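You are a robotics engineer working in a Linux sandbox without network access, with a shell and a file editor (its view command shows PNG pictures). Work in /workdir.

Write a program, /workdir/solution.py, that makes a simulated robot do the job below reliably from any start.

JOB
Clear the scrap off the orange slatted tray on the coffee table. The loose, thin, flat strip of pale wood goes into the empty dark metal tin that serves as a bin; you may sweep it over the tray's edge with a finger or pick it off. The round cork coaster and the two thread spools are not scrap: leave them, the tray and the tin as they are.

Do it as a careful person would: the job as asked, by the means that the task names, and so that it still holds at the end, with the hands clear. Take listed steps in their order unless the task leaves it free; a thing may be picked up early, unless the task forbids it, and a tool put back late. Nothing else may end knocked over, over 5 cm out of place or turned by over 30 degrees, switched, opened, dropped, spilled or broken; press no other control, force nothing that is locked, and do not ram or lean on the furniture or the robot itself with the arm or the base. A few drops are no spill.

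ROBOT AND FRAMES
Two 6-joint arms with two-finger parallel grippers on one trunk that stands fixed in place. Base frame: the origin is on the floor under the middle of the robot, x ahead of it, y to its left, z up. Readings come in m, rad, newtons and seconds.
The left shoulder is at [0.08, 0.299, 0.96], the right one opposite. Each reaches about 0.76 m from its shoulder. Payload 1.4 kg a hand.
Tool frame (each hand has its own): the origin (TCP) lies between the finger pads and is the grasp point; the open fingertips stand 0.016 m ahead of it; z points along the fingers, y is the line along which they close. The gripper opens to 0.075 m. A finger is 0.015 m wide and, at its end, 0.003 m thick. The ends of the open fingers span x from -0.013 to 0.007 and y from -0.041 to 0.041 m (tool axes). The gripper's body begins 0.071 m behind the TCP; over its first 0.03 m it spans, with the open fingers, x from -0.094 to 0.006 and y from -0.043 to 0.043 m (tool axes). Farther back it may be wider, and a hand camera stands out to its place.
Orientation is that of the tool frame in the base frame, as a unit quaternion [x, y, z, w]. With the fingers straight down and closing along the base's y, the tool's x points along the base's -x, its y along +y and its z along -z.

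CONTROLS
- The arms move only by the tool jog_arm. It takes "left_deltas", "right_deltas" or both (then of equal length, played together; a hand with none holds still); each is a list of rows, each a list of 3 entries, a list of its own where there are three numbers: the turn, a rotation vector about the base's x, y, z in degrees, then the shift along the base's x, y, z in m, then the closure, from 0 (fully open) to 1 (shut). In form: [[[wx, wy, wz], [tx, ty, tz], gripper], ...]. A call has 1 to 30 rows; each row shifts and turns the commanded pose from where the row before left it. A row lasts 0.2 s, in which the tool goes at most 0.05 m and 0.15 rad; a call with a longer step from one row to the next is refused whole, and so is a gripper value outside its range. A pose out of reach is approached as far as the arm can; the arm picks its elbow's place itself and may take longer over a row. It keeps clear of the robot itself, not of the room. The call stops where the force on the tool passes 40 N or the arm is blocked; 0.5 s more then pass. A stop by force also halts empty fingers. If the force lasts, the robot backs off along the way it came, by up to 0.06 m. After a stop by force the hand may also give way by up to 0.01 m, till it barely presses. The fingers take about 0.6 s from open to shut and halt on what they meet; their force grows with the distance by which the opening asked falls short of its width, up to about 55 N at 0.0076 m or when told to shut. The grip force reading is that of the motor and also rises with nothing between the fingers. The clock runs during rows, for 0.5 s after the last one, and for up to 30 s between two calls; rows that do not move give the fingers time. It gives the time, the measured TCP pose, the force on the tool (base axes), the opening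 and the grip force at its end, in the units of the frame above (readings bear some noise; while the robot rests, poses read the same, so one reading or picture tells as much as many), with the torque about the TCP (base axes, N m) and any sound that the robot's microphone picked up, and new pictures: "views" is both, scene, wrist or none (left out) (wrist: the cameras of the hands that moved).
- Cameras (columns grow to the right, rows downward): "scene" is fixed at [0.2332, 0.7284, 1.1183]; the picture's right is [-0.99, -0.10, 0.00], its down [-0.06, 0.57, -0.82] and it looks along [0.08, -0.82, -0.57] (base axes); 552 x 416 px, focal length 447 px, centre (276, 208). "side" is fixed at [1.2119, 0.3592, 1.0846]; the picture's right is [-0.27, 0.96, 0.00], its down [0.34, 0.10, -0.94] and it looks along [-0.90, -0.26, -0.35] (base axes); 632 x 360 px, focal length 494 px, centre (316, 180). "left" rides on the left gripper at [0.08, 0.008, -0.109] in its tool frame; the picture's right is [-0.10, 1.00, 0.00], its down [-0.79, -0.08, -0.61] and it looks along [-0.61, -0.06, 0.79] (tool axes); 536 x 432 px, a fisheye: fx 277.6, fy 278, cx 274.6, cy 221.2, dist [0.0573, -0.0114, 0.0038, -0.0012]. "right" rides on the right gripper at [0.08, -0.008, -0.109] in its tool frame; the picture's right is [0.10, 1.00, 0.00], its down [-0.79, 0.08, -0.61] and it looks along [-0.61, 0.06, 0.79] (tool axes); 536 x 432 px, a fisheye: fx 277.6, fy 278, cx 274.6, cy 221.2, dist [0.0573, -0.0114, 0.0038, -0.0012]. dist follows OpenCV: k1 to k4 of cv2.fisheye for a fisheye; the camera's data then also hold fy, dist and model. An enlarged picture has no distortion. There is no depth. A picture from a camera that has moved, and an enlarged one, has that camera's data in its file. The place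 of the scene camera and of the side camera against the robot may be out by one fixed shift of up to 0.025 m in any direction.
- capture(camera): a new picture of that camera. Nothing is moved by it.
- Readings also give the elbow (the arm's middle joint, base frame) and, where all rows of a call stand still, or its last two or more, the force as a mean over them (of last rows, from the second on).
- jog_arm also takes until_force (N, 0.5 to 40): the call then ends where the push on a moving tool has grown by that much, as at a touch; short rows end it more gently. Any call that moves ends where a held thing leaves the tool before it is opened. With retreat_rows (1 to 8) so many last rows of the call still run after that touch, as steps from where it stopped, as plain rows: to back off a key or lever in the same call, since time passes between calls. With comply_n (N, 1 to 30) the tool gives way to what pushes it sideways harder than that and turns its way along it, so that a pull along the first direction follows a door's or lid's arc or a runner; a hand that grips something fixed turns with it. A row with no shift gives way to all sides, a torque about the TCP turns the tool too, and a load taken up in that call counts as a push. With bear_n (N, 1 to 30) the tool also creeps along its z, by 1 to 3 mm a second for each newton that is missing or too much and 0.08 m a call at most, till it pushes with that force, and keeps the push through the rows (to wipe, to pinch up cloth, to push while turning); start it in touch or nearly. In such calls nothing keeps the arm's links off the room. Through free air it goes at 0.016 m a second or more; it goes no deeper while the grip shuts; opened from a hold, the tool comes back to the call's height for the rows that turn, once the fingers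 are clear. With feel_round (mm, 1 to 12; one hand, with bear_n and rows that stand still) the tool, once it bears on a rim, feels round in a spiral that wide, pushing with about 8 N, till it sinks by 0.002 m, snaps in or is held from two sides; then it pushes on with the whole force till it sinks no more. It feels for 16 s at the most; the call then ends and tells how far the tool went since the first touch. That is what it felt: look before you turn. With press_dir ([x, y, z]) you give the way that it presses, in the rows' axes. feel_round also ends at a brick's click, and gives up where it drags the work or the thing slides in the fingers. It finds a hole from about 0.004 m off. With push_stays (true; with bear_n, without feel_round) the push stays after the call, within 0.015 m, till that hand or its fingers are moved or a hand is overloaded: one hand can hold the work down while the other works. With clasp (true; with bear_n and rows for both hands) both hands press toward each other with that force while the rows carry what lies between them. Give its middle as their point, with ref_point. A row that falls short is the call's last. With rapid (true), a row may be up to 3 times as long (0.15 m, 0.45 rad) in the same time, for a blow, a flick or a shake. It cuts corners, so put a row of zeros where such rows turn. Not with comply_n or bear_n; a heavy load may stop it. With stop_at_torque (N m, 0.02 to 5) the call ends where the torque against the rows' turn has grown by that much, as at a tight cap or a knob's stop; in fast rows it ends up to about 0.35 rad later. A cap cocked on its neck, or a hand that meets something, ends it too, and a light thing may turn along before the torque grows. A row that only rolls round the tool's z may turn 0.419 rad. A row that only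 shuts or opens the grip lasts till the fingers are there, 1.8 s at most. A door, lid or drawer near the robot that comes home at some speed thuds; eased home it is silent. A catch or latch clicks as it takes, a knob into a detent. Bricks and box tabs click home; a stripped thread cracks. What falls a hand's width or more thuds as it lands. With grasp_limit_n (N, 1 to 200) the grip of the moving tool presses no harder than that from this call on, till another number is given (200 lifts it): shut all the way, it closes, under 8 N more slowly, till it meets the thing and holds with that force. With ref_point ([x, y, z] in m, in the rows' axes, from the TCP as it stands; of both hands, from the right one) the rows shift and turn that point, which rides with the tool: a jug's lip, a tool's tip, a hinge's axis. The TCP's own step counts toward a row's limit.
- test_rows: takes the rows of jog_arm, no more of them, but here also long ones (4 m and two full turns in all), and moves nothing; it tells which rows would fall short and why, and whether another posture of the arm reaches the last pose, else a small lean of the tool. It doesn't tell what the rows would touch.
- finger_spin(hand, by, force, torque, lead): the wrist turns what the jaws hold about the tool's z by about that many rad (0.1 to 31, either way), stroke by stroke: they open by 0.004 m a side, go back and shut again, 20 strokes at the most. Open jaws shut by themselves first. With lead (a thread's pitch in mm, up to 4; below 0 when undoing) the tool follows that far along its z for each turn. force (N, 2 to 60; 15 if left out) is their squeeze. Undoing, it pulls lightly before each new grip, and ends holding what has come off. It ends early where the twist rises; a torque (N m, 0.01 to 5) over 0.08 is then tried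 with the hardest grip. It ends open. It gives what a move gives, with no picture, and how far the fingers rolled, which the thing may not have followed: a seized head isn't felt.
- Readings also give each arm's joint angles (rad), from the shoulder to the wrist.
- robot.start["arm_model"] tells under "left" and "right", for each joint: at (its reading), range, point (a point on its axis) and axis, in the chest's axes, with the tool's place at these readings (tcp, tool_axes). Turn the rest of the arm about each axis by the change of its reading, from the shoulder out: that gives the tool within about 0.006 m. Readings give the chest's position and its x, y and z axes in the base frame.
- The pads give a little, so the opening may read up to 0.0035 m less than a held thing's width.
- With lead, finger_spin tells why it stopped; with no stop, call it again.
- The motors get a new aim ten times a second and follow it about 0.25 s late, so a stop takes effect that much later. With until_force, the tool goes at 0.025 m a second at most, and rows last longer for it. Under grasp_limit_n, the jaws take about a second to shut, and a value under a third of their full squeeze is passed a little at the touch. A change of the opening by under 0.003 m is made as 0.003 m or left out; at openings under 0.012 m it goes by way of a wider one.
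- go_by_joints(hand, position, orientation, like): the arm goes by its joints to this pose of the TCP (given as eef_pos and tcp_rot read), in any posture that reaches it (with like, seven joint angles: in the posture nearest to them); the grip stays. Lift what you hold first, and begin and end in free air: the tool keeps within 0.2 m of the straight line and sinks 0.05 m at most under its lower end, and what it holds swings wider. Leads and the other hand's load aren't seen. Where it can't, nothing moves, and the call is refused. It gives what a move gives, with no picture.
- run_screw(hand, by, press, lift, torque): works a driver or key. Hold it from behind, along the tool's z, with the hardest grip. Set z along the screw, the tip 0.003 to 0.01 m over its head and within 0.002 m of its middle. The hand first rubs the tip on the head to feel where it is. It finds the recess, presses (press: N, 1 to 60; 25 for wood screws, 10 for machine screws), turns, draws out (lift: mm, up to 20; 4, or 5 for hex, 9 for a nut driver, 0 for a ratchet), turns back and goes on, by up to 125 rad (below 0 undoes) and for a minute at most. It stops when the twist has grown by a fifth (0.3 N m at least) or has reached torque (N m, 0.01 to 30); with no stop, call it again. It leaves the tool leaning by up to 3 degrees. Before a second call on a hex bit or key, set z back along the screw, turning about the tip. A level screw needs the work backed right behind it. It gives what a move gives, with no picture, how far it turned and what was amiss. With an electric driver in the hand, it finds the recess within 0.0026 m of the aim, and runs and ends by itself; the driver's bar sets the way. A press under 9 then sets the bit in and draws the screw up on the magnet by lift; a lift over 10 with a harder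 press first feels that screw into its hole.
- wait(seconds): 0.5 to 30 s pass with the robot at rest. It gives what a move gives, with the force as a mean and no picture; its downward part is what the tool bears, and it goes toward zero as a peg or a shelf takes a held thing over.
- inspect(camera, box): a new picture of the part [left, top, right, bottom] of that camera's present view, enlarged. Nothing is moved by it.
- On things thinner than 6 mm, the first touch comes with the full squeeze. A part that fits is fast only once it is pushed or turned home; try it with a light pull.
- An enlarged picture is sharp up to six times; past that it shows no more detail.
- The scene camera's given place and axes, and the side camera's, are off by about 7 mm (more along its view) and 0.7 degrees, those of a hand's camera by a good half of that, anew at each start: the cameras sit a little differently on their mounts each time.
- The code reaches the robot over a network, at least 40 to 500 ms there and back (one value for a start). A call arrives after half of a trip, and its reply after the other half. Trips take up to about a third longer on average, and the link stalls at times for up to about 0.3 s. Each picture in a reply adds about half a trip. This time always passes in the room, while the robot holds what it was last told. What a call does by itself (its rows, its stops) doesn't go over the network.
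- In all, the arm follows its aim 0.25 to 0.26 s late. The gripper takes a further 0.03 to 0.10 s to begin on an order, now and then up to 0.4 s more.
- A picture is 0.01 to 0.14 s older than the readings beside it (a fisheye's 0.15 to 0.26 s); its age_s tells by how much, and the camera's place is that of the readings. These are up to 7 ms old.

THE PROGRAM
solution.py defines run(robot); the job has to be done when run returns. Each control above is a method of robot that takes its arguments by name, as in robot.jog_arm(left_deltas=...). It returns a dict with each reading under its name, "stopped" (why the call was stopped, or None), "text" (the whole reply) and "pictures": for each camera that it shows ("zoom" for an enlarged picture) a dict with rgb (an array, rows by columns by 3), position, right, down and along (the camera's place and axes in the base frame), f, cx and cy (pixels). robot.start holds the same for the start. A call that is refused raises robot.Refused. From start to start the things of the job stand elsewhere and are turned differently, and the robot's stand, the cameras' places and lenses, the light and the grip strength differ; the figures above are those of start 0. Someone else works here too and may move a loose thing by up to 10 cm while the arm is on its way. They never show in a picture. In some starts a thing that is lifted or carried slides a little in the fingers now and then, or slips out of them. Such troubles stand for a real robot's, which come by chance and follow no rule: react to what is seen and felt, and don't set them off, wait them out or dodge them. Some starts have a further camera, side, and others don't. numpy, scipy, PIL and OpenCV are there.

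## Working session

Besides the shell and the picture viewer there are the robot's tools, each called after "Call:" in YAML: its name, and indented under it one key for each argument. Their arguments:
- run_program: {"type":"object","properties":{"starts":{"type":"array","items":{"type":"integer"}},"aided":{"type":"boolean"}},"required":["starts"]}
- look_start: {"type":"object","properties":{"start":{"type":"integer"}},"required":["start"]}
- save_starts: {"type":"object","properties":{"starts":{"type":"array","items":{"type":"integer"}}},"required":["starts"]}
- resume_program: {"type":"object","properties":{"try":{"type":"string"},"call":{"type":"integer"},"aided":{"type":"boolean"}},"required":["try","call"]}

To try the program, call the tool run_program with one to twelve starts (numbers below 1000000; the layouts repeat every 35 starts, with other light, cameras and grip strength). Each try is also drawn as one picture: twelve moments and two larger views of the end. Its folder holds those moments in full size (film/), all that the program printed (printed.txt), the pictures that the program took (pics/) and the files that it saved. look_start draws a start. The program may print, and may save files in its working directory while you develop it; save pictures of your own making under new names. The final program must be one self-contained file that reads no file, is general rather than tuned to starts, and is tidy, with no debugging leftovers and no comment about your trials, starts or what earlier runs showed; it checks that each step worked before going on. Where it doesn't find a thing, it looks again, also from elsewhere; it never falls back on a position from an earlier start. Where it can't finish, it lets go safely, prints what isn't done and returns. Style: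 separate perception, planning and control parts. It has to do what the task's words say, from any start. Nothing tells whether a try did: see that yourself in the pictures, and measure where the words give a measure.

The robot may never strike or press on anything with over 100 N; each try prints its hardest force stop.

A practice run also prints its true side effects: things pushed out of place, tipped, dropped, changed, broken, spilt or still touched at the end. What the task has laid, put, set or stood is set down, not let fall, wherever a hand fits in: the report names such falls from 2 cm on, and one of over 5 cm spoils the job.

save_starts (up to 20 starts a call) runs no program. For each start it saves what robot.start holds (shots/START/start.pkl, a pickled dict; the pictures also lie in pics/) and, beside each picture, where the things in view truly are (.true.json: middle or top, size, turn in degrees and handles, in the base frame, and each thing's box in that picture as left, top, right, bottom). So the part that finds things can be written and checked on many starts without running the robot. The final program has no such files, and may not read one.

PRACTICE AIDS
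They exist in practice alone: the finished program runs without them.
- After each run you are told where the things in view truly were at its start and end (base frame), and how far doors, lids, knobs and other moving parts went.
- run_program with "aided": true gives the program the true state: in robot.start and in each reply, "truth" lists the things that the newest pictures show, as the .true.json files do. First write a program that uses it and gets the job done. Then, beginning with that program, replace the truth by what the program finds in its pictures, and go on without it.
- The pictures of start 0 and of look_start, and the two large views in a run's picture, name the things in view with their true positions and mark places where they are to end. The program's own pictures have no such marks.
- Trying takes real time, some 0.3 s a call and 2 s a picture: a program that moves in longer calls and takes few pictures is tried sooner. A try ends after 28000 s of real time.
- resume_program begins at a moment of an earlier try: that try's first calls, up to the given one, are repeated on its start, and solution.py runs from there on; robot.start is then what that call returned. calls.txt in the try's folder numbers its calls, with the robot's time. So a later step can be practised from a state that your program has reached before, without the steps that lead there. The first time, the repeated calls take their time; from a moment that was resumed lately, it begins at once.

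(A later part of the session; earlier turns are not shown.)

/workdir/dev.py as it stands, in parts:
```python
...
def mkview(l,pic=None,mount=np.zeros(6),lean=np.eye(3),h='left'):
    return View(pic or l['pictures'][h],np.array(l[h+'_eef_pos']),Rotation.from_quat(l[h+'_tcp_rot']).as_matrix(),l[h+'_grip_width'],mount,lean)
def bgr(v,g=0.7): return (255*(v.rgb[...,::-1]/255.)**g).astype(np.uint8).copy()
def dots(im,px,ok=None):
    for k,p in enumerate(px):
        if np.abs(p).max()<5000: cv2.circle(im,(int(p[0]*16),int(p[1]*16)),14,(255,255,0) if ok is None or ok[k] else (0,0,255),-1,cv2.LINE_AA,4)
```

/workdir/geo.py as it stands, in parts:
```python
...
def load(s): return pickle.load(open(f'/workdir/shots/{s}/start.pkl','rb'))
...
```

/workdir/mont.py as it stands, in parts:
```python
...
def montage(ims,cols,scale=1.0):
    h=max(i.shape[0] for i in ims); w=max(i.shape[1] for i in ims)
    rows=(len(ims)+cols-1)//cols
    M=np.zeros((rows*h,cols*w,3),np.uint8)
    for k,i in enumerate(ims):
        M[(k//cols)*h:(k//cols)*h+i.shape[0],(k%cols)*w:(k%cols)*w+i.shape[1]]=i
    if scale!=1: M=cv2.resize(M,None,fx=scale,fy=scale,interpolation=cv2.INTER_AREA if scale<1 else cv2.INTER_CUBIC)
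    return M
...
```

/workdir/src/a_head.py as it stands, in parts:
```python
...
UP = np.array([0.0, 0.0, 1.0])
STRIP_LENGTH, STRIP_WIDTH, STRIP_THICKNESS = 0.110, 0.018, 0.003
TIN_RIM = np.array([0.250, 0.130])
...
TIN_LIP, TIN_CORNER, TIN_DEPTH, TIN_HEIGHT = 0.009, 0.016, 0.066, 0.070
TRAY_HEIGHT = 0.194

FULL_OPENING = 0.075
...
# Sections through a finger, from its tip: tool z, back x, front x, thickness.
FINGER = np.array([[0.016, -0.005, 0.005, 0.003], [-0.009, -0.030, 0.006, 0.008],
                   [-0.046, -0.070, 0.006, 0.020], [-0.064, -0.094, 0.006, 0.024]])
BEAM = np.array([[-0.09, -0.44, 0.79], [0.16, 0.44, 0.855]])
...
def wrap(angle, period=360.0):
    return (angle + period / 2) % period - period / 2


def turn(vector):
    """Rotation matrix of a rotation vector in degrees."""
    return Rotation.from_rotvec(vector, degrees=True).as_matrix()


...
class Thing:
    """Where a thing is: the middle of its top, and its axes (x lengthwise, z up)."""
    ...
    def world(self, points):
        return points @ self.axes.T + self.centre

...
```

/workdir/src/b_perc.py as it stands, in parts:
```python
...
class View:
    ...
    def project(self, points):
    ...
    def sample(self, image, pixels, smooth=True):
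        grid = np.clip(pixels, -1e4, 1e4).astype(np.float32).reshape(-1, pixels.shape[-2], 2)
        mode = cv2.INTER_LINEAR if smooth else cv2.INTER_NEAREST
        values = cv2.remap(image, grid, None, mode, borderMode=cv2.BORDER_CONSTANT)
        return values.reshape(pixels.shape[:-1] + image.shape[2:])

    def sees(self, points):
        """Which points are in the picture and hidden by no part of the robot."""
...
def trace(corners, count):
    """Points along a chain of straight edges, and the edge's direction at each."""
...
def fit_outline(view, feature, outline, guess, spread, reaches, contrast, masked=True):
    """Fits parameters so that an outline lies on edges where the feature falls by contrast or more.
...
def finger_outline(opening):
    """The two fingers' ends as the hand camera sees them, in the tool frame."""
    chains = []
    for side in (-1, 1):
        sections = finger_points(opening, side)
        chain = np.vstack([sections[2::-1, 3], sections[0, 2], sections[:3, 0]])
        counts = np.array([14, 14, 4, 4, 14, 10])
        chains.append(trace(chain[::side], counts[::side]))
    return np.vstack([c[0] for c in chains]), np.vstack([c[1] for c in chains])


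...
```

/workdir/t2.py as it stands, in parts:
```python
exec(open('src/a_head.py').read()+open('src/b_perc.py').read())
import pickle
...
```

```bash
cd /workdir; cat kin.py; cat dev.py; cat exp_common.py; cat e3.py; cat geo.py; cat mont.py
```

```text
import numpy as np
from scipy.spatial.transform import Rotation as Rot
UP=np.array([0,0,1.])
def unit(v): return v/np.linalg.norm(v,axis=-1,keepdims=True)
def dot(a,b): return (a*b).sum(-1)
def wrap(a): return (a+np.pi)%(2*np.pi)-np.pi
def hand_axes(yaw,pitch=0,roll=0):
    y,p,r=np.broadcast_arrays(yaw,pitch,roll)
    e=np.stack([y,-p,r],-1)
    return Rot.from_euler('ZYX',e.reshape(-1,3),degrees=True).as_matrix().reshape(y.shape+(3,3))@np.diag([-1.,1,-1])
class Kin:
    def __init__(s,start,hand='left'):
        m=start['arm_model'][hand]; chest=np.array(start['chest position'])
        P=np.array(m['point'])+chest; A=np.array(m['axis']); at=np.array(m['at'])
        s.limits=np.array(m['range'])[[0,1,3,4,5,6]]
        s.foot=P[0]*[1,1,0]; radial=np.cross(A[1],UP)
        s.sh=np.array([(P[1]-P[0])@radial,P[1,2]])
        W=P[5]+A[5]*((P[6]-P[5])@A[5])
        links=np.array([P[3]-P[1],P[4]-P[3],W-P[4]])
        s.len=np.linalg.norm(links,axis=1)
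        s.zero=wrap(np.diff(np.arctan2(links@radial,links[:,2]),prepend=0)-at[[1,3,4]])
        s.wrist=np.array(m['tool_axes'])@(W-chest-m['tcp'])
        s.sign=A[0,2]
    def solve(s,p,R):
        x,z=R[...,0],R[...,2]
        W=p+R@s.wrist
        radial=unit((W-s.foot)*[1,1,0]); n=np.cross(UP,radial)
        d=unit(z-n*dot(z,n)[...,None])
        j5=W-s.len[2]*d
        r=dot(j5-s.foot,radial)-s.sh[0]; h=j5[...,2]-s.sh[1]
        D=np.hypot(r,h); a,b=s.len[:2]
        bend=np.arccos(np.clip((D*D-a*a-b*b)/(2*a*b),-1,1))
        up=np.arctan2(r,h)-np.arctan2(b*np.sin(bend),a+b*np.cos(bend))
        a6=np.cross(d,n)
        q=np.stack([s.sign*np.arctan2(radial[...,1],radial[...,0]),up-s.zero[0],bend-s.zero[1],
            wrap(np.arctan2(dot(d,radial),d[...,2])-up-bend-s.zero[2]),np.pi/2+np.arcsin(dot(z,n)),
            np.arctan2(dot(np.cross(-a6,x),-z),dot(-a6,x))],-1)
        return q,a+b-D
if __name__=='__main__':
    from geo import *
    np.set_printoptions(precision=3,suppress=True,linewidth=200)
    K=Kin(load(0)); print(K.len,K.zero,K.wrist,K.sh)
    for tag,l in pickle.load(open('runs/004_start2/log.pkl','rb')):
        if 'left_eef_pos' in l:
            q,sp=K.solve(np.array(l['left_eef_pos']),Rot.from_quat(l['left_tcp_rot']).as_matrix()); print(tag,q,np.array(l['left_joint angles'])[[0,1,3,4,5,6]]-q,round(sp,3))
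    for tx in(.35,.4,.45):
        for ty in(-.09,-.14,-.19):
            tip=np.array([tx-0.01,ty+0.062,0.67]); th=np.arange(0,50,5); R=hand_axes(-94,th)
            q,sp=K.solve(tip-0.016*R[...,2],R); q2,sp2=K.solve(tip-0.016*R[...,2]+[0,0,.08],R)
            print(tx,ty,np.minimum(sp,sp2))
import pickle,glob,json
exec(''.join(open(f).read() for f in sorted(glob.glob('/workdir/src/[ab]*.py'))))
from mont import montage
np.set_printoptions(precision=4,suppress=True,linewidth=200)
def mkview(l,pic=None,mount=np.zeros(6),lean=np.eye(3),h='left'):
    return View(pic or l['pictures'][h],np.array(l[h+'_eef_pos']),Rotation.from_quat(l[h+'_tcp_rot']).as_matrix(),l[h+'_grip_width'],mount,lean)
def bgr(v,g=0.7): return (255*(v.rgb[...,::-1]/255.)**g).astype(np.uint8).copy()
def dots(im,px,ok=None):
    for k,p in enumerate(px):
        if np.abs(p).max()<5000: cv2.circle(im,(int(p[0]*16),int(p[1]*16)),14,(255,255,0) if ok is None or ok[k] else (0,0,255),-1,cv2.LINE_AA,4)
import numpy as np, pickle
from scipy.spatial.transform import Rotation as Rot
np.set_printoptions(precision=4,suppress=True,linewidth=200)
LOG=[]; VERB=False
def down(yaw):
    return Rot.from_euler('z',yaw,degrees=True)*Rot.from_quat([0,1,0,0])
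class Arm:
    def __init__(s,robot,h):
        s.r=robot; s.h=h; s.last=robot.start; s.g=0.0
    @property
    def p(s): return np.array(s.last[s.h+'_eef_pos'])
    @property
    def R(s): return Rot.from_quat(s.last[s.h+'_tcp_rot'])
    def show(s,tag):
        l=s.last; h=s.h
        if VERB: print(tag,'t',l['t'],'p',s.p,'rv',(s.R*down(0).inv()).as_rotvec(degrees=True).round(1),'F',l[h+'_wrist_force'],'w',l[h+'_grip_width'],'gf',l[h+'_grip_force'],'stop',l['stopped'])
        LOG.append((tag,l))
    def rows(s,rows,tag='',**kw):
        kw.setdefault('views','none')
        s.last=s.r.jog_arm(**{s.h+'_deltas':rows},**kw); s.show(tag); return s.last
    def by(s,d,w=(0,0,0),g=None,step=0.03,n=1,still=0,tag='',**kw):
        if g is not None: s.g=g
        d=np.array(d,float); w=np.array(w,float)
        n=int(max(n,np.ceil(np.linalg.norm(d)/step),np.ceil(np.linalg.norm(w)/7)))
        return s.rows([[list(w/n),list(d/n),s.g]]*n+[[[0,0,0],[0,0,0],s.g]]*still,tag,**kw)
    def to(s,p,R=None,**kw):
        w=(0,0,0) if R is None else (R*s.R.inv()).as_rotvec(degrees=True)
        return s.by(np.array(p)-s.p,w,**kw)
def thing(rep,name):
    return [t for t in rep['truth'] if t['name']==name][0]
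def dump():
    pickle.dump(LOG,open('log.pkl','wb'))
def run(robot):
    try: go(robot)
    finally: dump()
def proj(p,X):
    c=np.stack([p['right'],p['down'],p['along']])@(X-p['position']); return p['cx']+p['f']*c[0]/c[2],p['cy']+p['f']*c[1]/c[2],p['f']/c[2]
def go(robot):
    L=Arm(robot,'left'); R=Arm(robot,'right')
    R.to([0.30,-0.42,0.99],tag='park'); L.last=R.last
    cam=robot.start['pictures']['side']
    for name,yaw,g in[('a',0,0.76),('b',-90,0.76),('c',-90,0.0),('d',-90,0.45)]:
        L.to([0.36,0.2,0.74],down(yaw),g=g,still=2,tag=name)
        L.to([0.36,0.2,0.74],down(yaw),g=g,still=2,tag=name)
        for k,(c,r) in enumerate([(L.p+L.R.apply([-0.03,0,-0.11]),0.16),(L.p+L.R.apply([-0.02,0,-0.02]),0.05)]):
            u,v,s=proj(cam,c); r*=s
            z=robot.inspect(camera='side',box=[int(u-r),int(max(0,v-r)),int(u+r),int(v+r)]); z['pose']=(L.p,L.R.as_quat()); LOG.append(('zoom%s%d'%(name,k),z))
import numpy as np, cv2, pickle, json, glob
from scipy.spatial.transform import Rotation as Rot
def axes(p): return np.stack([p['right'],p['down'],p['along']],1).astype(float)
def project(p,X):
    X=np.asarray(X,float); c=(X-np.asarray(p['position']))@axes(p)
    if p.get('model')=='fisheye':
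        r=np.hypot(c[...,0],c[...,1]); th=np.arctan2(r,c[...,2]); k=p['dist']; t2=th*th
        d=th*(1+t2*(k[0]+t2*(k[1]+t2*(k[2]+t2*k[3]))))/np.maximum(r,1e-12)
        return np.stack([p['cx']+p['f']*d*c[...,0],p['cy']+p['fy']*d*c[...,1]],-1)
    return np.stack([p['cx']+p['f']*c[...,0]/c[...,2],p['cy']+p.get('fy',p['f'])*c[...,1]/c[...,2]],-1)
def rays(p,uv):
    uv=np.asarray(uv,float); x=(uv[...,0]-p['cx'])/p['f']; y=(uv[...,1]-p['cy'])/p.get('fy',p['f'])
    if p.get('model')=='fisheye':
        d=np.maximum(np.hypot(x,y),1e-12); th=d.copy(); k=p['dist']
        for _ in range(12):
            t2=th*th; th=d/(1+t2*(k[0]+t2*(k[1]+t2*(k[2]+t2*k[3]))))
        c=np.stack([np.sin(th)*x/d,np.sin(th)*y/d,np.cos(th)],-1)
    else:
        c=np.stack([x,y,np.ones_like(x)],-1); c/=np.linalg.norm(c,axis=-1,keepdims=True)
    return c@axes(p).T
def load(s): return pickle.load(open(f'/workdir/shots/{s}/start.pkl','rb'))
def truth(s):
    th={}
    for f in glob.glob(f'/workdir/shots/{s}/pics/*.true.json'):
        for t in json.load(open(f))['things']: th[(t['name'],tuple(t['centre']))]=t
    return list(th.values())
def rect(t,z=None):
    c=np.array(t['centre'],float); a=np.radians(t['yaw']); u=np.array([np.cos(a),np.sin(a),0]); v=np.array([-u[1],u[0],0])
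    if z is not None: c[2]=z
    return np.array([c+i*u*t['size'][0]/2+j*v*t['size'][1]/2 for i,j in[(-1,-1),(1,-1),(1,1),(-1,1)]])
import sys,cv2,numpy as np
def montage(ims,cols,scale=1.0):
    h=max(i.shape[0] for i in ims); w=max(i.shape[1] for i in ims)
    rows=(len(ims)+cols-1)//cols
    M=np.zeros((rows*h,cols*w,3),np.uint8)
    for k,i in enumerate(ims):
        M[(k//cols)*h:(k//cols)*h+i.shape[0],(k%cols)*w:(k%cols)*w+i.shape[1]]=i
    if scale!=1: M=cv2.resize(M,None,fx=scale,fy=scale,interpolation=cv2.INTER_AREA if scale<1 else cv2.INTER_CUBIC)
    return M
if __name__=='__main__':
    out,cols,scale=sys.argv[1],int(sys.argv[2]),float(sys.argv[3])
    ims=[]
    for f in sys.argv[4:]:
        i=cv2.imread(f); cv2.putText(i,f[-28:],(4,14),0,0.5,(255,255,255),1); ims.append(i)
    cv2.imwrite(out,montage(ims,cols,scale))
```

```bash
cd /workdir; cat t3.py; cat > /tmp/m.py <<'E'
exec(open('/workdir/dev.py').read())
ims=[]
for s in (1,3,14,33):
    L=dict(pickle.load(open(f'/workdir/runs/004_start{s}/log.pkl','rb')))
    print(list(L))
    for t in ('surveyA','hi','low','overtin2'):
        ims.append(bgr(mkview(L[t])))
cv2.imwrite('/workdir/v/a.png',montage(ims,4,0.75))
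print(L['low']['truth']); print({k:v for k,v in L['low']['pictures']['left'].items() if k!='rgb'})
E
python /tmp/m.py
```

```text
from dev import *
import dev
S=[1,3,4,5,6,8,14,15,33]
V=[]
for s in S:
    L=dict(pickle.load(open(f'runs/004_start{s}/log.pkl','rb')))
    V.append([mkview(L['low'],L['zoomlow']['pictures']['zoom']),mkview(L['mid'],L['zoommid']['pictures']['zoom']),mkview(L['mid'])])
M=[fit_mount(v[0])[0] for v in V]
F0=FINGER.copy()
idx=[(0,1),(0,3),(1,0),(1,1),(1,3),(2,1),(2,3)]
for it in range(4):
    data=[]
    for vs,m in zip(V,M):
        for v in vs[:2]:
            w=v.corrected(m); P,D=finger_outline(w.opening)
            g=cv2.GaussianBlur(-np.minimum(w.rgb[...,0]-w.rgb[...,2],80),(0,0),.5*w.zoom)
            e,n,pk=find_edges(w,g,w.on_hand(P),D@w.tool.T,4 if it<2 else 2,False); data.append((e,n,pk>12))
    def res(x):
        for (a,b),d in zip(idx,x): FINGER[a,b]=F0[a,b]+d*1e-3
        r=[x[:len(idx)]/5]; k=0
        for i,vs in enumerate(V):
            m=x[len(idx)+6*i:][:6]; r.append(m/[5,5,5,.5,.5,.5]); m=m*[1e-3,1e-3,1e-3,1,1,1]
            for v in vs[:2]:
                P,_=finger_outline(v.opening); cam=v.tool.T@(v.position-v.tcp)
                e,n,ok=data[k];k+=1
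                d=dot(v.project(v.on_hand((P-cam-m[:3])@turn(m[3:])+cam))-e,n)[ok]/v.zoom/0.3
                r.append(np.sign(d)*np.sqrt(np.log1p(d*d)))
        return np.concatenate(r)
    x0=np.r_[[(FINGER[a,b]-F0[a,b])*1e3 for a,b in idx],np.ravel([m*[1e3,1e3,1e3,1,1,1] for m in M])]
    sol=least_squares(res,x0,max_nfev=20); res(sol.x); M=list(sol.x[len(idx):].reshape(-1,6)*[1e-3,1e-3,1e-3,1,1,1]); print(sol.cost)
print(FINGER); print(np.array(M)*[1e3,1e3,1e3,1,1,1])
ims=[]
for vs in V:
    print([ (np.round(m*[1e3,1e3,1e3,1,1,1],1).tolist(),round(q,2)) for m,q in map(fit_mount,vs)])
for vs,m in list(zip(V,M))[:3]:
    for v in vs[:2]:
        w=v.corrected(m); im=bgr(w,.5); dots(im,w.project(w.on_hand(finger_outline(w.opening)[0]))); ims.append(im)
cv2.imwrite('v/a.png',montage(ims,3))
['start', 'park', 'surveyA', 'surveyB', 'hi', 'mid', 'zoommid', 'low', 'zoomlow', 'lift', 'overtin', 'overtin2', 'overtin3', 'up']
['start', 'park', 'surveyA', 'surveyB', 'hi', 'mid', 'zoommid', 'low', 'zoomlow', 'lift', 'overtin', 'overtin2', 'overtin3', 'up']
['start', 'park', 'surveyA', 'surveyB', 'hi', 'mid', 'zoommid', 'low', 'zoomlow', 'lift', 'overtin', 'overtin2', 'overtin3', 'up']
['start', 'park', 'surveyA', 'surveyB', 'hi', 'mid', 'zoommid', 'low', 'zoomlow', 'lift', 'overtin', 'overtin2', 'overtin3', 'up']
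[{'name': 'plant label', 'centre': [0.438, -0.057, 0.675], 'size': [0.11, 0.018, 0.003], 'yaw': 86.0, 'tilt': 2, 'foot_top_z': [0.672, 0.679]}, {'name': 'loaf tin', 'centre': [0.432, 0.177, 0.515], 'size': [0.25, 0.13, 0.07], 'yaw': 5.0, 'tilt': 0, 'foot_top_z': [0.48, 0.55]}, {'name': 'cork coaster', 'centre': [0.495, -0.092, 0.677], 'size': [0.096, 0.096, 0.006], 'yaw': 90.0, 'tilt': 3, 'foot_top_z': [0.671, 0.684]}, {'name': 'thread spool', 'centre': [0.37, -0.11, 0.696], 'size': [0.034, 0.034, 0.048], 'yaw': 90.0, 'tilt': 0, 'foot_top_z': [0.672, 0.72]}, {'name': 'thread spool', 'centre': [0.532, -0.1, 0.703], 'size': [0.034, 0.034, 0.048], 'yaw': 90.0, 'tilt': 3, 'foot_top_z': [0.677, 0.728]}, {'name': 'slatted sofa arm tray', 'centre': [0.45, -0.09, 0.577], 'size': [0.36, 0.269, 0.194], 'yaw': -180.0, 'tilt': 0, 'foot_top_z': [0.48, 0.674]}, {'name': 'coffee table', 'centre': [0.45, -0.005, 0.242], 'size': [0.62, 0.5, 0.475], 'yaw': 87.0, 'tilt': 0, 'foot_top_z': [0.005, 0.48]}]
{'position': array([0.4542, 0.0553, 0.8208]), 'right': array([ 0.9855, -0.1686, -0.0215]), 'down': array([-0.122 , -0.7903,  0.6005]), 'along': array([-0.1182, -0.5891, -0.7994]), 'f': 277.6, 'cx': 274.6, 'cy': 221.2, 'fy': 278.0, 'dist': array([ 0.0573, -0.0114,  0.0038, -0.0012]), 'model': 'fisheye', 'age_s': 0.227}
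```

View /workdir/v/a.png

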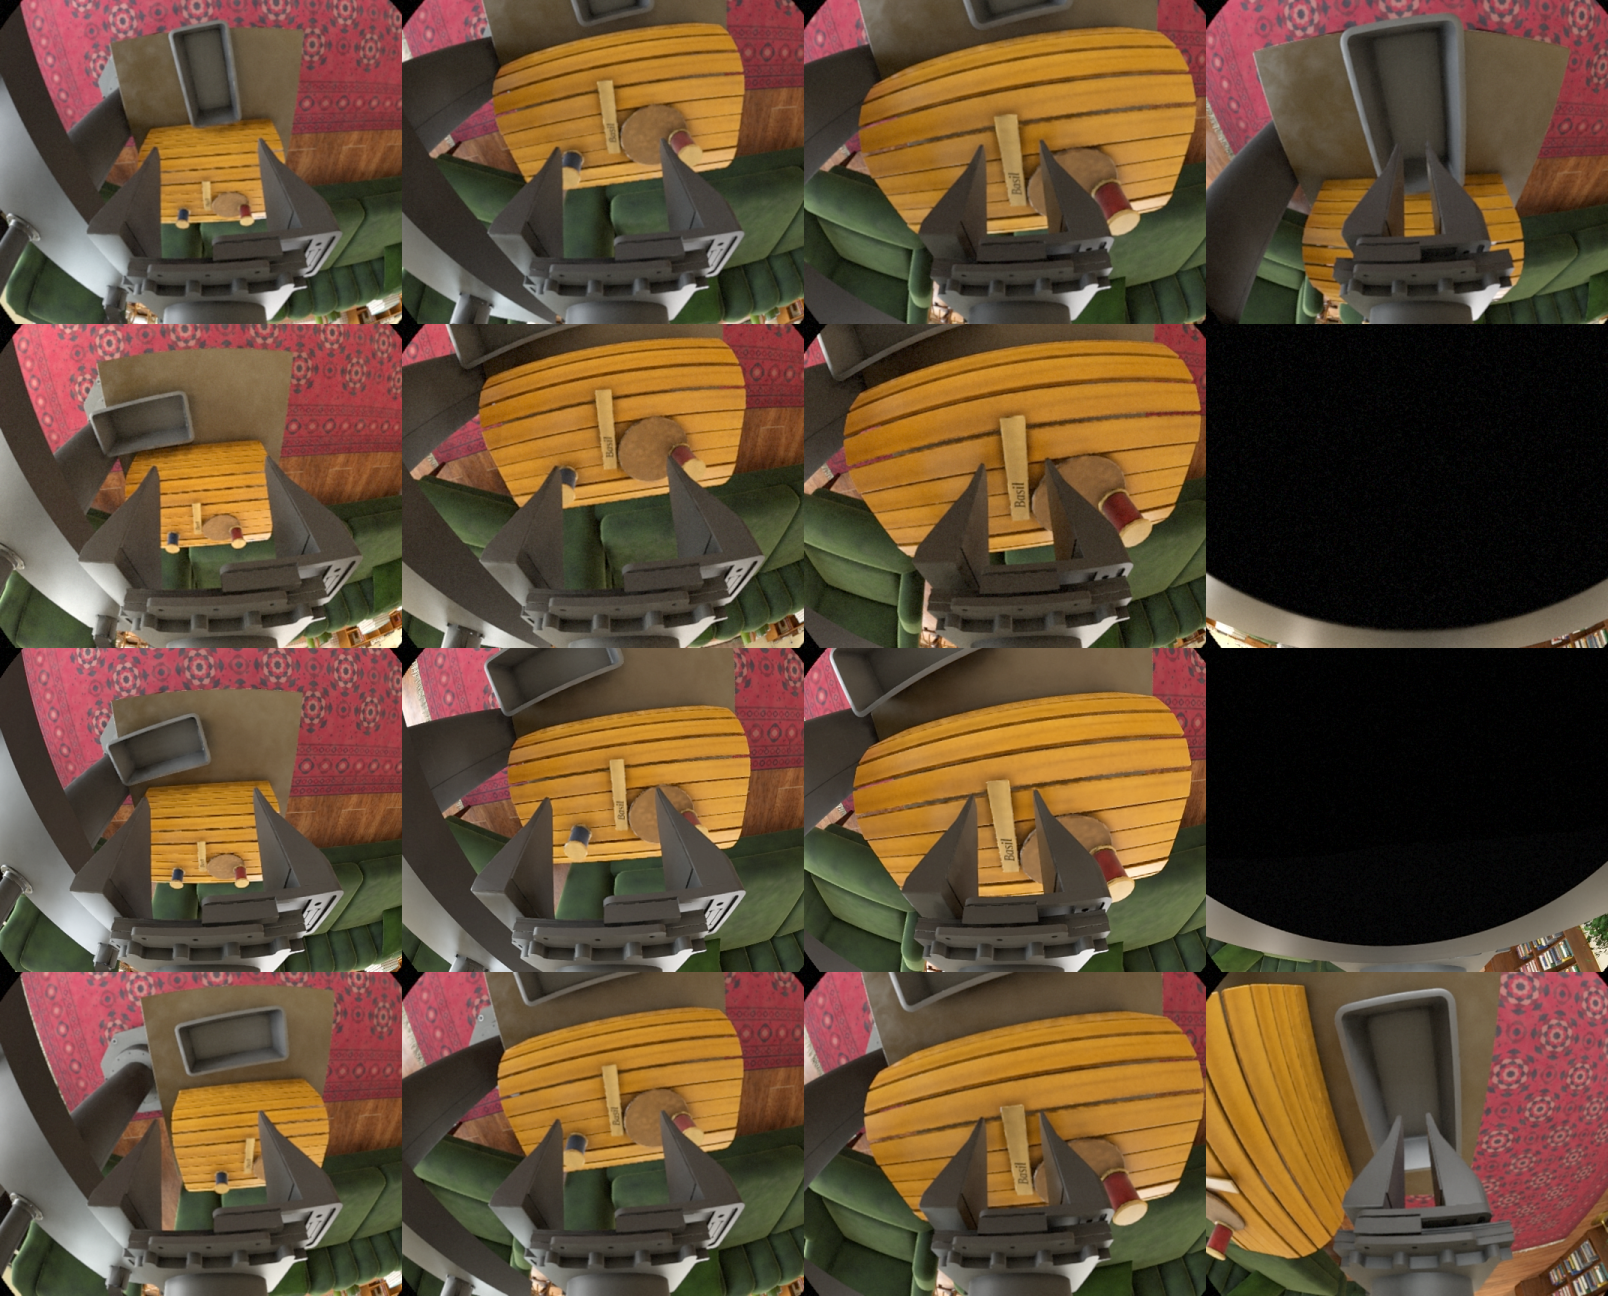

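```bash
cd /workdir; python - <<'E'
import re
s=open('src/a_head.py').read()
s=s.replace("""FINGER = np.array([[0.016, -0.005, 0.005, 0.003], [-0.009, -0.030, 0.006, 0.008],
                   [-0.046, -0.070, 0.006, 0.020], [-0.064, -0.094, 0.006, 0.024]])""",
"""FINGER = np.array([[0.016, -0.0068, 0.005, 0.0027], [-0.0113, -0.0269, 0.006, 0.0072],
                   [-0.046, -0.070, 0.006, 0.0219], [-0.064, -0.094, 0.006, 0.024]])""")
s=s.replace("TRAY_HEIGHT = 0.194\n","""TRAY_LENGTH, TRAY_HEIGHT = 0.360, 0.194
# Half of the arch across the tray: distance from its middle, height under its top.
TRAY_ARCH = np.array([[0.0, 0.0], [0.045, 0.0], [0.075, -0.006], [0.100, -0.020],
                      [0.120, -0.046], [0.134, -0.085], [0.135, -TRAY_HEIGHT]])
""")
open('src/a_head.py','w').write(s)
s=open('src/b_perc.py').read()
s=s.replace("""        chain = np.vstack([sections[2::-1, 3], sections[0, 2], sections[:3, 0]])
        counts = np.array([14, 14, 4, 4, 14, 10])""","""        chain = np.vstack([sections[2::-1, 3], sections[0, 2], sections[:2, 0]])
        counts = np.array([14, 14, 4, 4, 14])""")
open('src/b_perc.py','w').write(s)
E
cat > src/b_perc2.py <<'E'


def rectangle(size, corner, counts, z=0.0):
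    """Outline of a level rectangle with cut corners; counts: points per long side and per end."""
    x, y = np.asarray(size) / 2
    sides = [((x - corner, y), (corner - x, y)), ((-x, y - corner), (-x, corner - y)),
             ((corner - x, -y), (x - corner, -y)), ((x, corner - y), (x, y - corner))]
    traced = [trace([(*a, z), (*b, z)], n) for (a, b), n in zip(sides, 2 * list(counts))]
    return np.vstack([t[0] for t in traced]), np.vstack([t[1] for t in traced])


def rim_outline():
    outer = rectangle(TIN_RIM, TIN_CORNER, (30, 20))
    inner = rectangle(TIN_RIM - 2 * TIN_LIP, TIN_CORNER - TIN_LIP / 2, (20, 12))
    return np.vstack([outer[0], inner[0]]), np.vstack([outer[1], -inner[1]])


def metal_grey(rgb):
    return (rgb[..., 2] - 0.45 * rgb[..., 0]) / (rgb[..., 2] + 60)


def pale_wood(rgb):
    return np.log(rgb[..., 1] + 15) + 0.3 * np.log(rgb[..., 2] + 15)


@dataclass
class Model:
    """What a thing looks like: an outline with a higher feature value inside than outside."""
    points: np.ndarray
    directions: np.ndarray
    feature: object
    contrast: float
    cell: float


STRIP = Model(*rectangle((STRIP_LENGTH, STRIP_WIDTH), 0.001, (22, 8)), pale_wood, 0.06, 0.002)
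TIN = Model(*rim_outline(), metal_grey, 0.02, 0.004)


def level(centre, yaw):
    return Thing(np.asarray(centre, float), turn([0, 0, yaw]))


def plan_grid(centre, radius, cell):
    steps = np.arange(-int(radius / cell), int(radius / cell) + 1) * cell
    x, y = np.meshgrid(steps, steps)
    return np.stack([x, y, 0 * x], -1) + centre


def propose(view, model, centres, radius, count, yaws=range(0, 180, 4)):
    """Likely places of a thing, lying level within radius of one of the centres; best first."""
    feature = model.feature(view.rgb)
    half = int(np.abs(model.points).max() * 1.2 / model.cell) + 2
    kernels = np.zeros((len(yaws), 2, 2 * half + 1, 2 * half + 1), np.float32)
    for kernel, yaw in zip(kernels, yaws):
        axes = turn([0, 0, yaw])
        column, row = (np.rint(model.points @ axes[:2].T / model.cell).astype(int) + half).T
        for plane, inward in zip(kernel, (np.cross(UP, model.directions) @ axes[:2].T).T):
            np.add.at(plane, (row, column), inward / len(inward))
    found = []
    for centre in centres:
        grid = plan_grid(centre, radius + half * model.cell, model.cell)
        plan = cv2.GaussianBlur(view.sample(feature, view.project(grid)), (0, 0), 0.8)
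        slope_y, slope_x = np.gradient(plan)
        scale = view.sees(grid) / (np.hypot(slope_x, slope_y) + model.contrast / 2)
        slopes = [cv2.GaussianBlur(s * scale, (0, 0), 0.6) for s in (slope_x, slope_y)]
        scores = np.array([sum(cv2.filter2D(s, -1, k, borderType=cv2.BORDER_CONSTANT)
                               for s, k in zip(slopes, kernel)) for kernel in kernels])
        best = scores.max(0)
        inner = np.abs(grid - centre).max(-1) <= radius
        rows, columns = np.nonzero(inner & (best == cv2.dilate(best, np.ones((9, 9), np.uint8))))
        for i in np.argsort(-best[rows, columns])[:count]:
            r, c = rows[i], columns[i]
            found.append((best[r, c], level(grid[r, c], yaws[scores[:, r, c].argmax()])))
    return sorted(found, key=lambda item: -item[0])[:count]


def refine(view, model, guess, spread, reaches):
    """Fits a thing's pose; gives it with the outline points that are seen and that lie on edges.

    spread: the expected error of the guess along its axes, then about them.
    """
    def posed(p):
        return Thing(guess.world(p[:3]), guess.axes @ turn(p[3:]))

    def outline(p):
        thing = posed(p)
        return thing.world(model.points), model.directions @ thing.axes.T

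    p, seen, on_edge = fit_outline(view, model.feature(view.rgb), outline, np.zeros(6),
                                   np.asarray(spread), reaches, model.contrast)
    return posed(p), seen, on_edge
E
cat > t4.py <<'E'
from dev import *
import time,sys
S=[1,2,3,4,5,6,8,10,14,15,17,33]
ims=[]
for s in S:
    L=dict(pickle.load(open(f'runs/004_start{s}/log.pkl','rb')))
    for tag in sys.argv[1:]:
        l=L[tag]; v=mkview(l); t0=time.time()
        T=[t for t in l['truth'] if t['name']=='loaf tin']
        c=propose(v,TIN,[[.4,.1,z] for z in np.arange(.46,.66,.03)],.3,4); t1=time.time()
        im=bgr(v); out=[]
        for sc,g in c:
            th,seen,on=refine(v,TIN,g,[.01,.01,.02,3,3,3],(6,4,2,2))
            out.append((on.sum(),sc,th,seen,on))
        print(s,tag,[(int(o[0]),int(o[3].sum()),round(float(o[1]),2)) for o in out],'%.1f %.1f'%(t1-t0,time.time()-t1))
        _,_,th,seen,on=max(out,key=lambda o:o[0])
        lean=Rotation.align_vectors([UP],[th.axes[:,2]])[0]
        cen=v.tcp+lean.apply(th.centre-v.tcp)
        if T: print('    err',(cen-T[0]['centre']-[0,0,.035])*1e3,round(wrap(th.yaw-T[0]['yaw'],180),1),'lean',lean.as_rotvec(degrees=True).round(1))
        dots(im,v.project(th.world(TIN.points))[seen],on[seen]); ims.append(im)
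cv2.imwrite('v/a.png',montage(ims,4,0.9))
E
python t4.py surveyA
```

```text
1 surveyA [(129, 164, 0.69), (131, 164, 0.54), (104, 164, 0.48), (84, 160, 0.45)] 1.5 0.2
    err [  5.8906 -10.2329   0.0428] 1.9 lean [-1.7  0.8  0. ]
2 surveyA [(114, 164, 0.56), (114, 164, 0.47), (70, 164, 0.37), (78, 164, 0.37)] 1.3 0.2
    err [-2.1101 27.9308 -1.9899] 2.5 lean [4.4 0.9 0. ]
3 surveyA [(130, 164, 0.55), (98, 164, 0.41), (88, 164, 0.4), (130, 164, 0.4)] 1.3 0.1
    err [1.1244 9.3553 8.0132] 0.4 lean [-0.2 -1.1  0. ]
4 surveyA [(147, 164, 0.68), (146, 164, 0.47), (94, 164, 0.46), (103, 164, 0.46)] 1.3 0.2
    err [6.4171 6.7992 8.2928] 1.1 lean [2.4 0.8 0. ]
5 surveyA [(137, 164, 0.63), (137, 164, 0.58), (93, 164, 0.44), (99, 164, 0.42)] 1.2 0.1
    err [ 3.8684 -9.6274  5.595 ] 0.6 lean [-0.3  1.7  0. ]
6 surveyA [(151, 164, 0.61), (97, 164, 0.44), (117, 164, 0.43), (151, 164, 0.43)] 1.2 0.1
    err [0.383  2.5222 6.8418] 1.5 lean [4.2 0.7 0. ]
8 surveyA [(139, 164, 0.59), (139, 164, 0.41), (105, 164, 0.38), (139, 164, 0.37)] 1.3 0.1
    err [-0.0446 -8.8729  5.5312] -2.3 lean [1.8 1.5 0. ]
10 surveyA [(138, 164, 0.52), (135, 164, 0.44), (138, 164, 0.43), (88, 164, 0.37)] 1.3 0.1
    err [ 2.4206 16.3233  8.1638] 2.4 lean [0.7 0.4 0. ]
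14 surveyA [(129, 164, 0.55), (129, 164, 0.41), (81, 162, 0.37), (129, 164, 0.36)] 1.2 0.1
    err [ -5.4026 -10.7247   5.7948] 1.0 lean [2.9 2.4 0. ]
15 surveyA [(144, 162, 0.57), (142, 163, 0.47), (96, 163, 0.43), (122, 163, 0.38)] 1.3 0.1
    err [ 3.7479 -1.784  -0.2019] -1.1 lean [2.2 1.2 0. ]
17 surveyA [(147, 164, 0.53), (147, 164, 0.51), (116, 164, 0.35), (101, 164, 0.35)] 1.3 0.2
    err [ 0.7826 -3.783  -2.7972] 0.7 lean [-0.2  1.5  0. ]
33 surveyA [(137, 164, 0.58), (137, 164, 0.54), (138, 164, 0.4), (125, 164, 0.39)] 1.3 0.1
    err [ -43.0151 -356.5489   10.4426] -5.8 lean [-0.1 -2.7  0. ]
```

View /workdir/v/a.png

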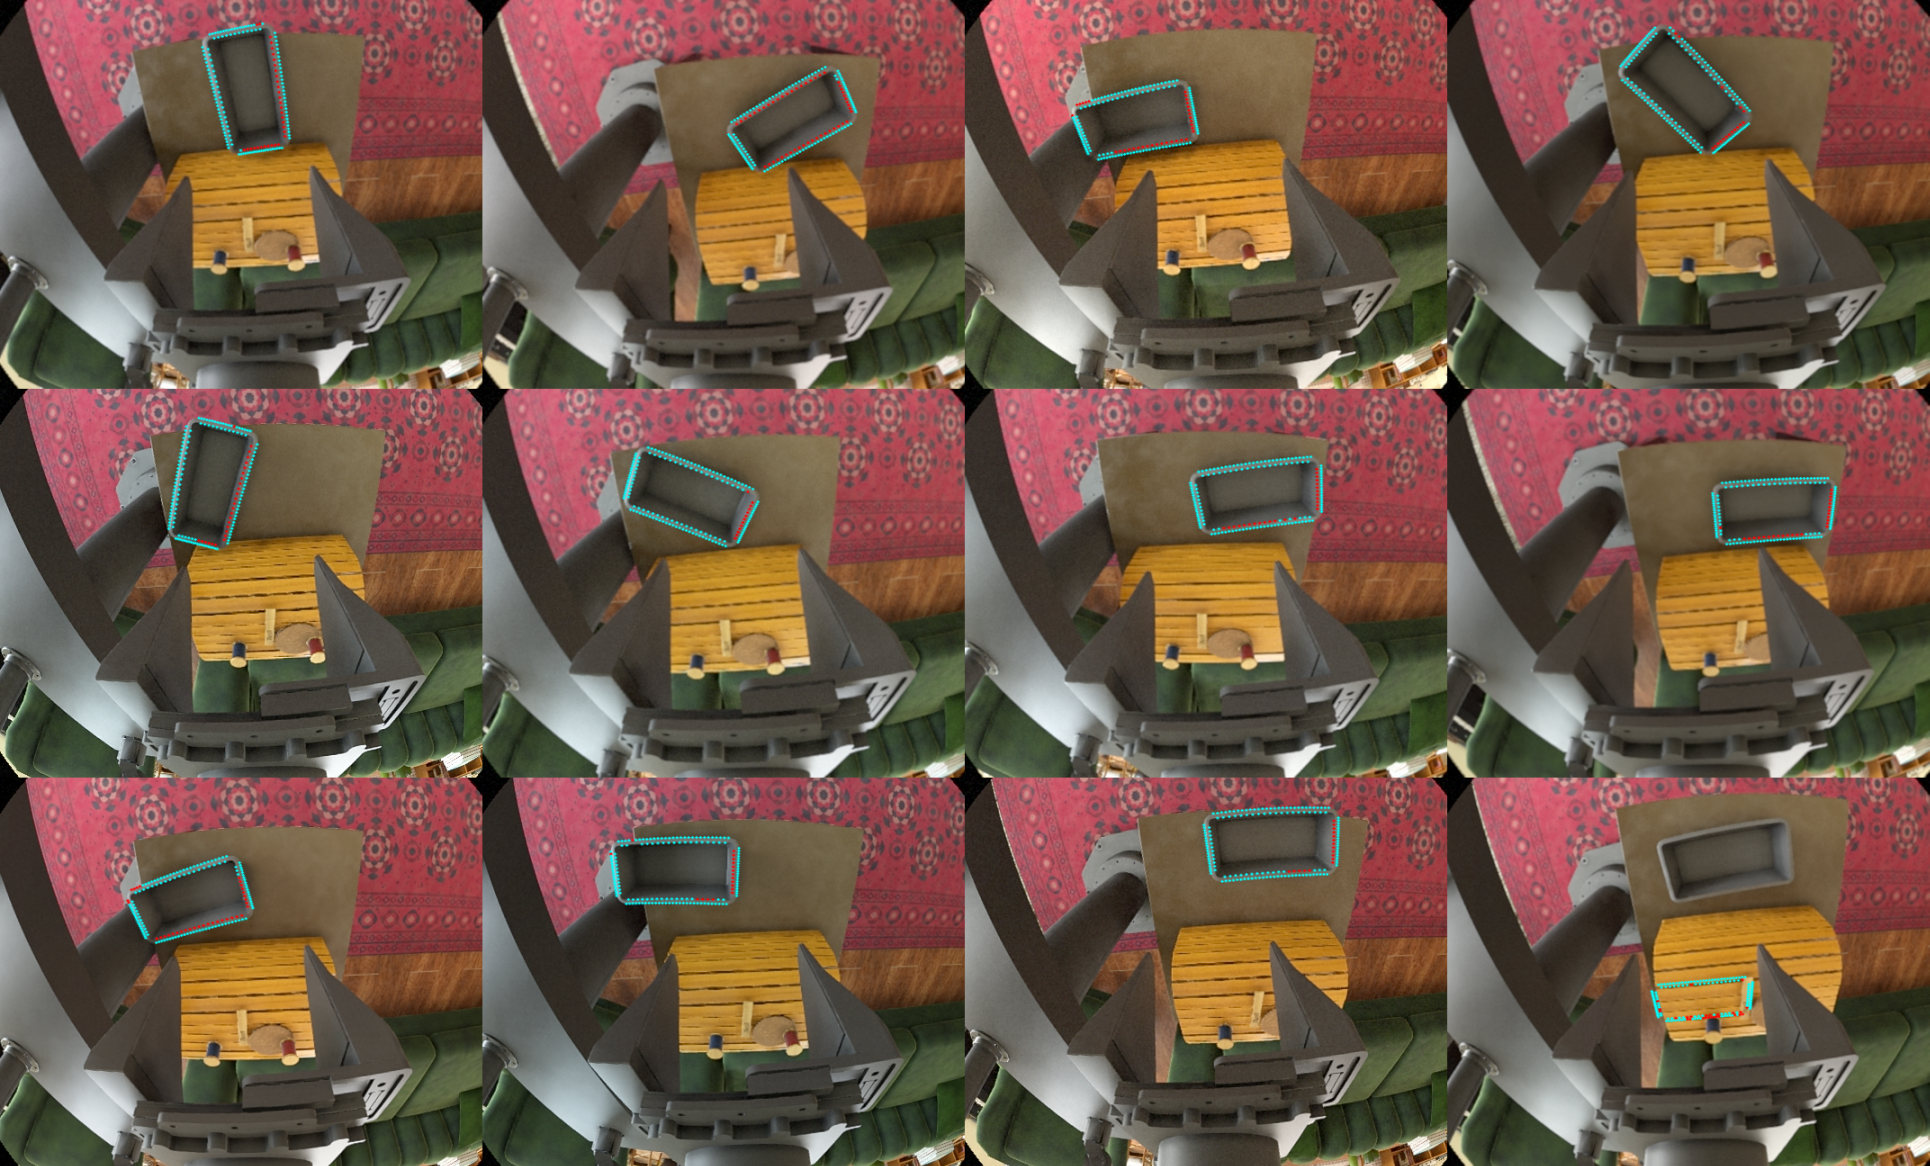

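```bash
cd /workdir; python - <<'E'
s=open('src/b_perc2.py').read()
s=s.replace("return (rgb[..., 2] - 0.45 * rgb[..., 0]) / (rgb[..., 2] + 60)","return np.maximum(rgb[..., 2] - 0.45 * rgb[..., 0], 0) / (rgb[..., 2] + 60)")
open('src/b_perc2.py','w').write(s)
E
sed -i 's/^S=.*/S=[int(a) for a in sys.argv[1].split(",")]/; s/sys.argv\[1:\]/sys.argv[2:]/' t4.py; python t4.py 1,2,5,8,10,17,33,6 overtin2 overtin3
```

```text
1 overtin2 [(94, 135, 0.46), (91, 144, 0.41), (75, 129, 0.37), (97, 130, 0.37)] 1.3 0.2
    err [-3.9651 -7.4869 -2.2942] 2.2 lean [-1.7  3.8  0. ]
1 overtin3 [(49, 128, 0.38), (61, 157, 0.36), (81, 124, 0.33), (63, 123, 0.33)] 1.3 0.2
    err [ 10.2629  -5.2982 -59.9395] 2.1 lean [  0.5 -13.5   0. ]
2 overtin2 [(110, 131, 0.46), (94, 132, 0.39), (67, 147, 0.36), (71, 144, 0.33)] 1.3 0.1
    err [-0.1583  0.2249  1.6059] 3.1 lean [2.5 0.9 0. ]
2 overtin3 [(58, 84, 0.3), (58, 118, 0.29), (65, 137, 0.29), (45, 122, 0.28)] 1.3 0.2
    err [-31.6088 129.2856 -20.763 ] 3.9 lean [ 2.1 -1.2  0. ]
5 overtin2 [(102, 126, 0.48), (84, 145, 0.42), (66, 164, 0.33), (70, 132, 0.33)] 1.3 0.2
    err [-17.9866   0.5309  -4.4933] 1.0 lean [3.2 7.9 0. ]
5 overtin3 [(79, 99, 0.43), (55, 127, 0.41), (64, 121, 0.38), (62, 121, 0.37)] 1.2 0.2
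    err [-12.1048  -2.8625  -1.4866] 0.9 lean [3.1 7.9 0. ]
8 overtin2 [(104, 125, 0.45), (82, 139, 0.36), (87, 132, 0.36), (57, 164, 0.32)] 1.3 0.2
    err [1.6839 1.9509 0.5108] -1.8 lean [4.1 3.2 0. ]
8 overtin3 [(65, 129, 0.39), (81, 102, 0.37), (58, 131, 0.34), (65, 129, 0.31)] 1.2 0.2
    err [0.7675 2.0281 0.4596] -1.8 lean [7.  3.6 0. ]
10 overtin2 [(106, 131, 0.43), (97, 132, 0.36), (64, 141, 0.33), (73, 142, 0.3)] 1.2 0.1
    err [-3.9223  5.9737  0.8182] 3.1 lean [ 2.2 -0.1  0. ]
10 overtin3 [(106, 131, 0.44), (68, 144, 0.36), (92, 132, 0.33), (71, 143, 0.31)] 1.2 0.1
    err [-4.1223  0.8493  2.7356] 3.0 lean [1.  0.9 0. ]
17 overtin2 [(97, 128, 0.44), (86, 130, 0.37), (75, 162, 0.34), (54, 164, 0.32)] 1.2 0.2
    err [  6.0385  20.2421 -25.2591] 1.2 lean [5.6 0.7 0. ]
17 overtin3 [(70, 96, 0.28), (56, 164, 0.28), (60, 92, 0.26), (46, 132, 0.25)] 1.3 0.2
    err [ 22.706    6.1206 -23.328 ] 1.2 lean [3.4 1.2 0. ]
33 overtin2 [(105, 132, 0.44), (111, 130, 0.43), (79, 127, 0.34), (66, 139, 0.31)] 1.2 0.1
    err [ 2.9068  7.6359 -6.0341] 3.0 lean [4.3 2.4 0. ]
33 overtin3 [(68, 127, 0.38), (86, 105, 0.35), (78, 118, 0.34), (57, 129, 0.32)] 1.2 0.1
    err [ 0.9281  9.2984 -6.1388] 3.0 lean [8.1 3.2 0. ]
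6 overtin2 [(102, 126, 0.51), (76, 136, 0.4), (56, 145, 0.38), (45, 164, 0.34)] 1.3 0.2
    err [-9.0435 -8.4973  5.1791] 1.4 lean [1.4 1.1 0. ]
6 overtin3 [(76, 99, 0.43), (58, 124, 0.4), (47, 138, 0.37), (68, 134, 0.36)] 1.2 0.1
    err [-12.464  -11.4149   8.3264] 1.4 lean [-2.7  3.9  0. ]
```

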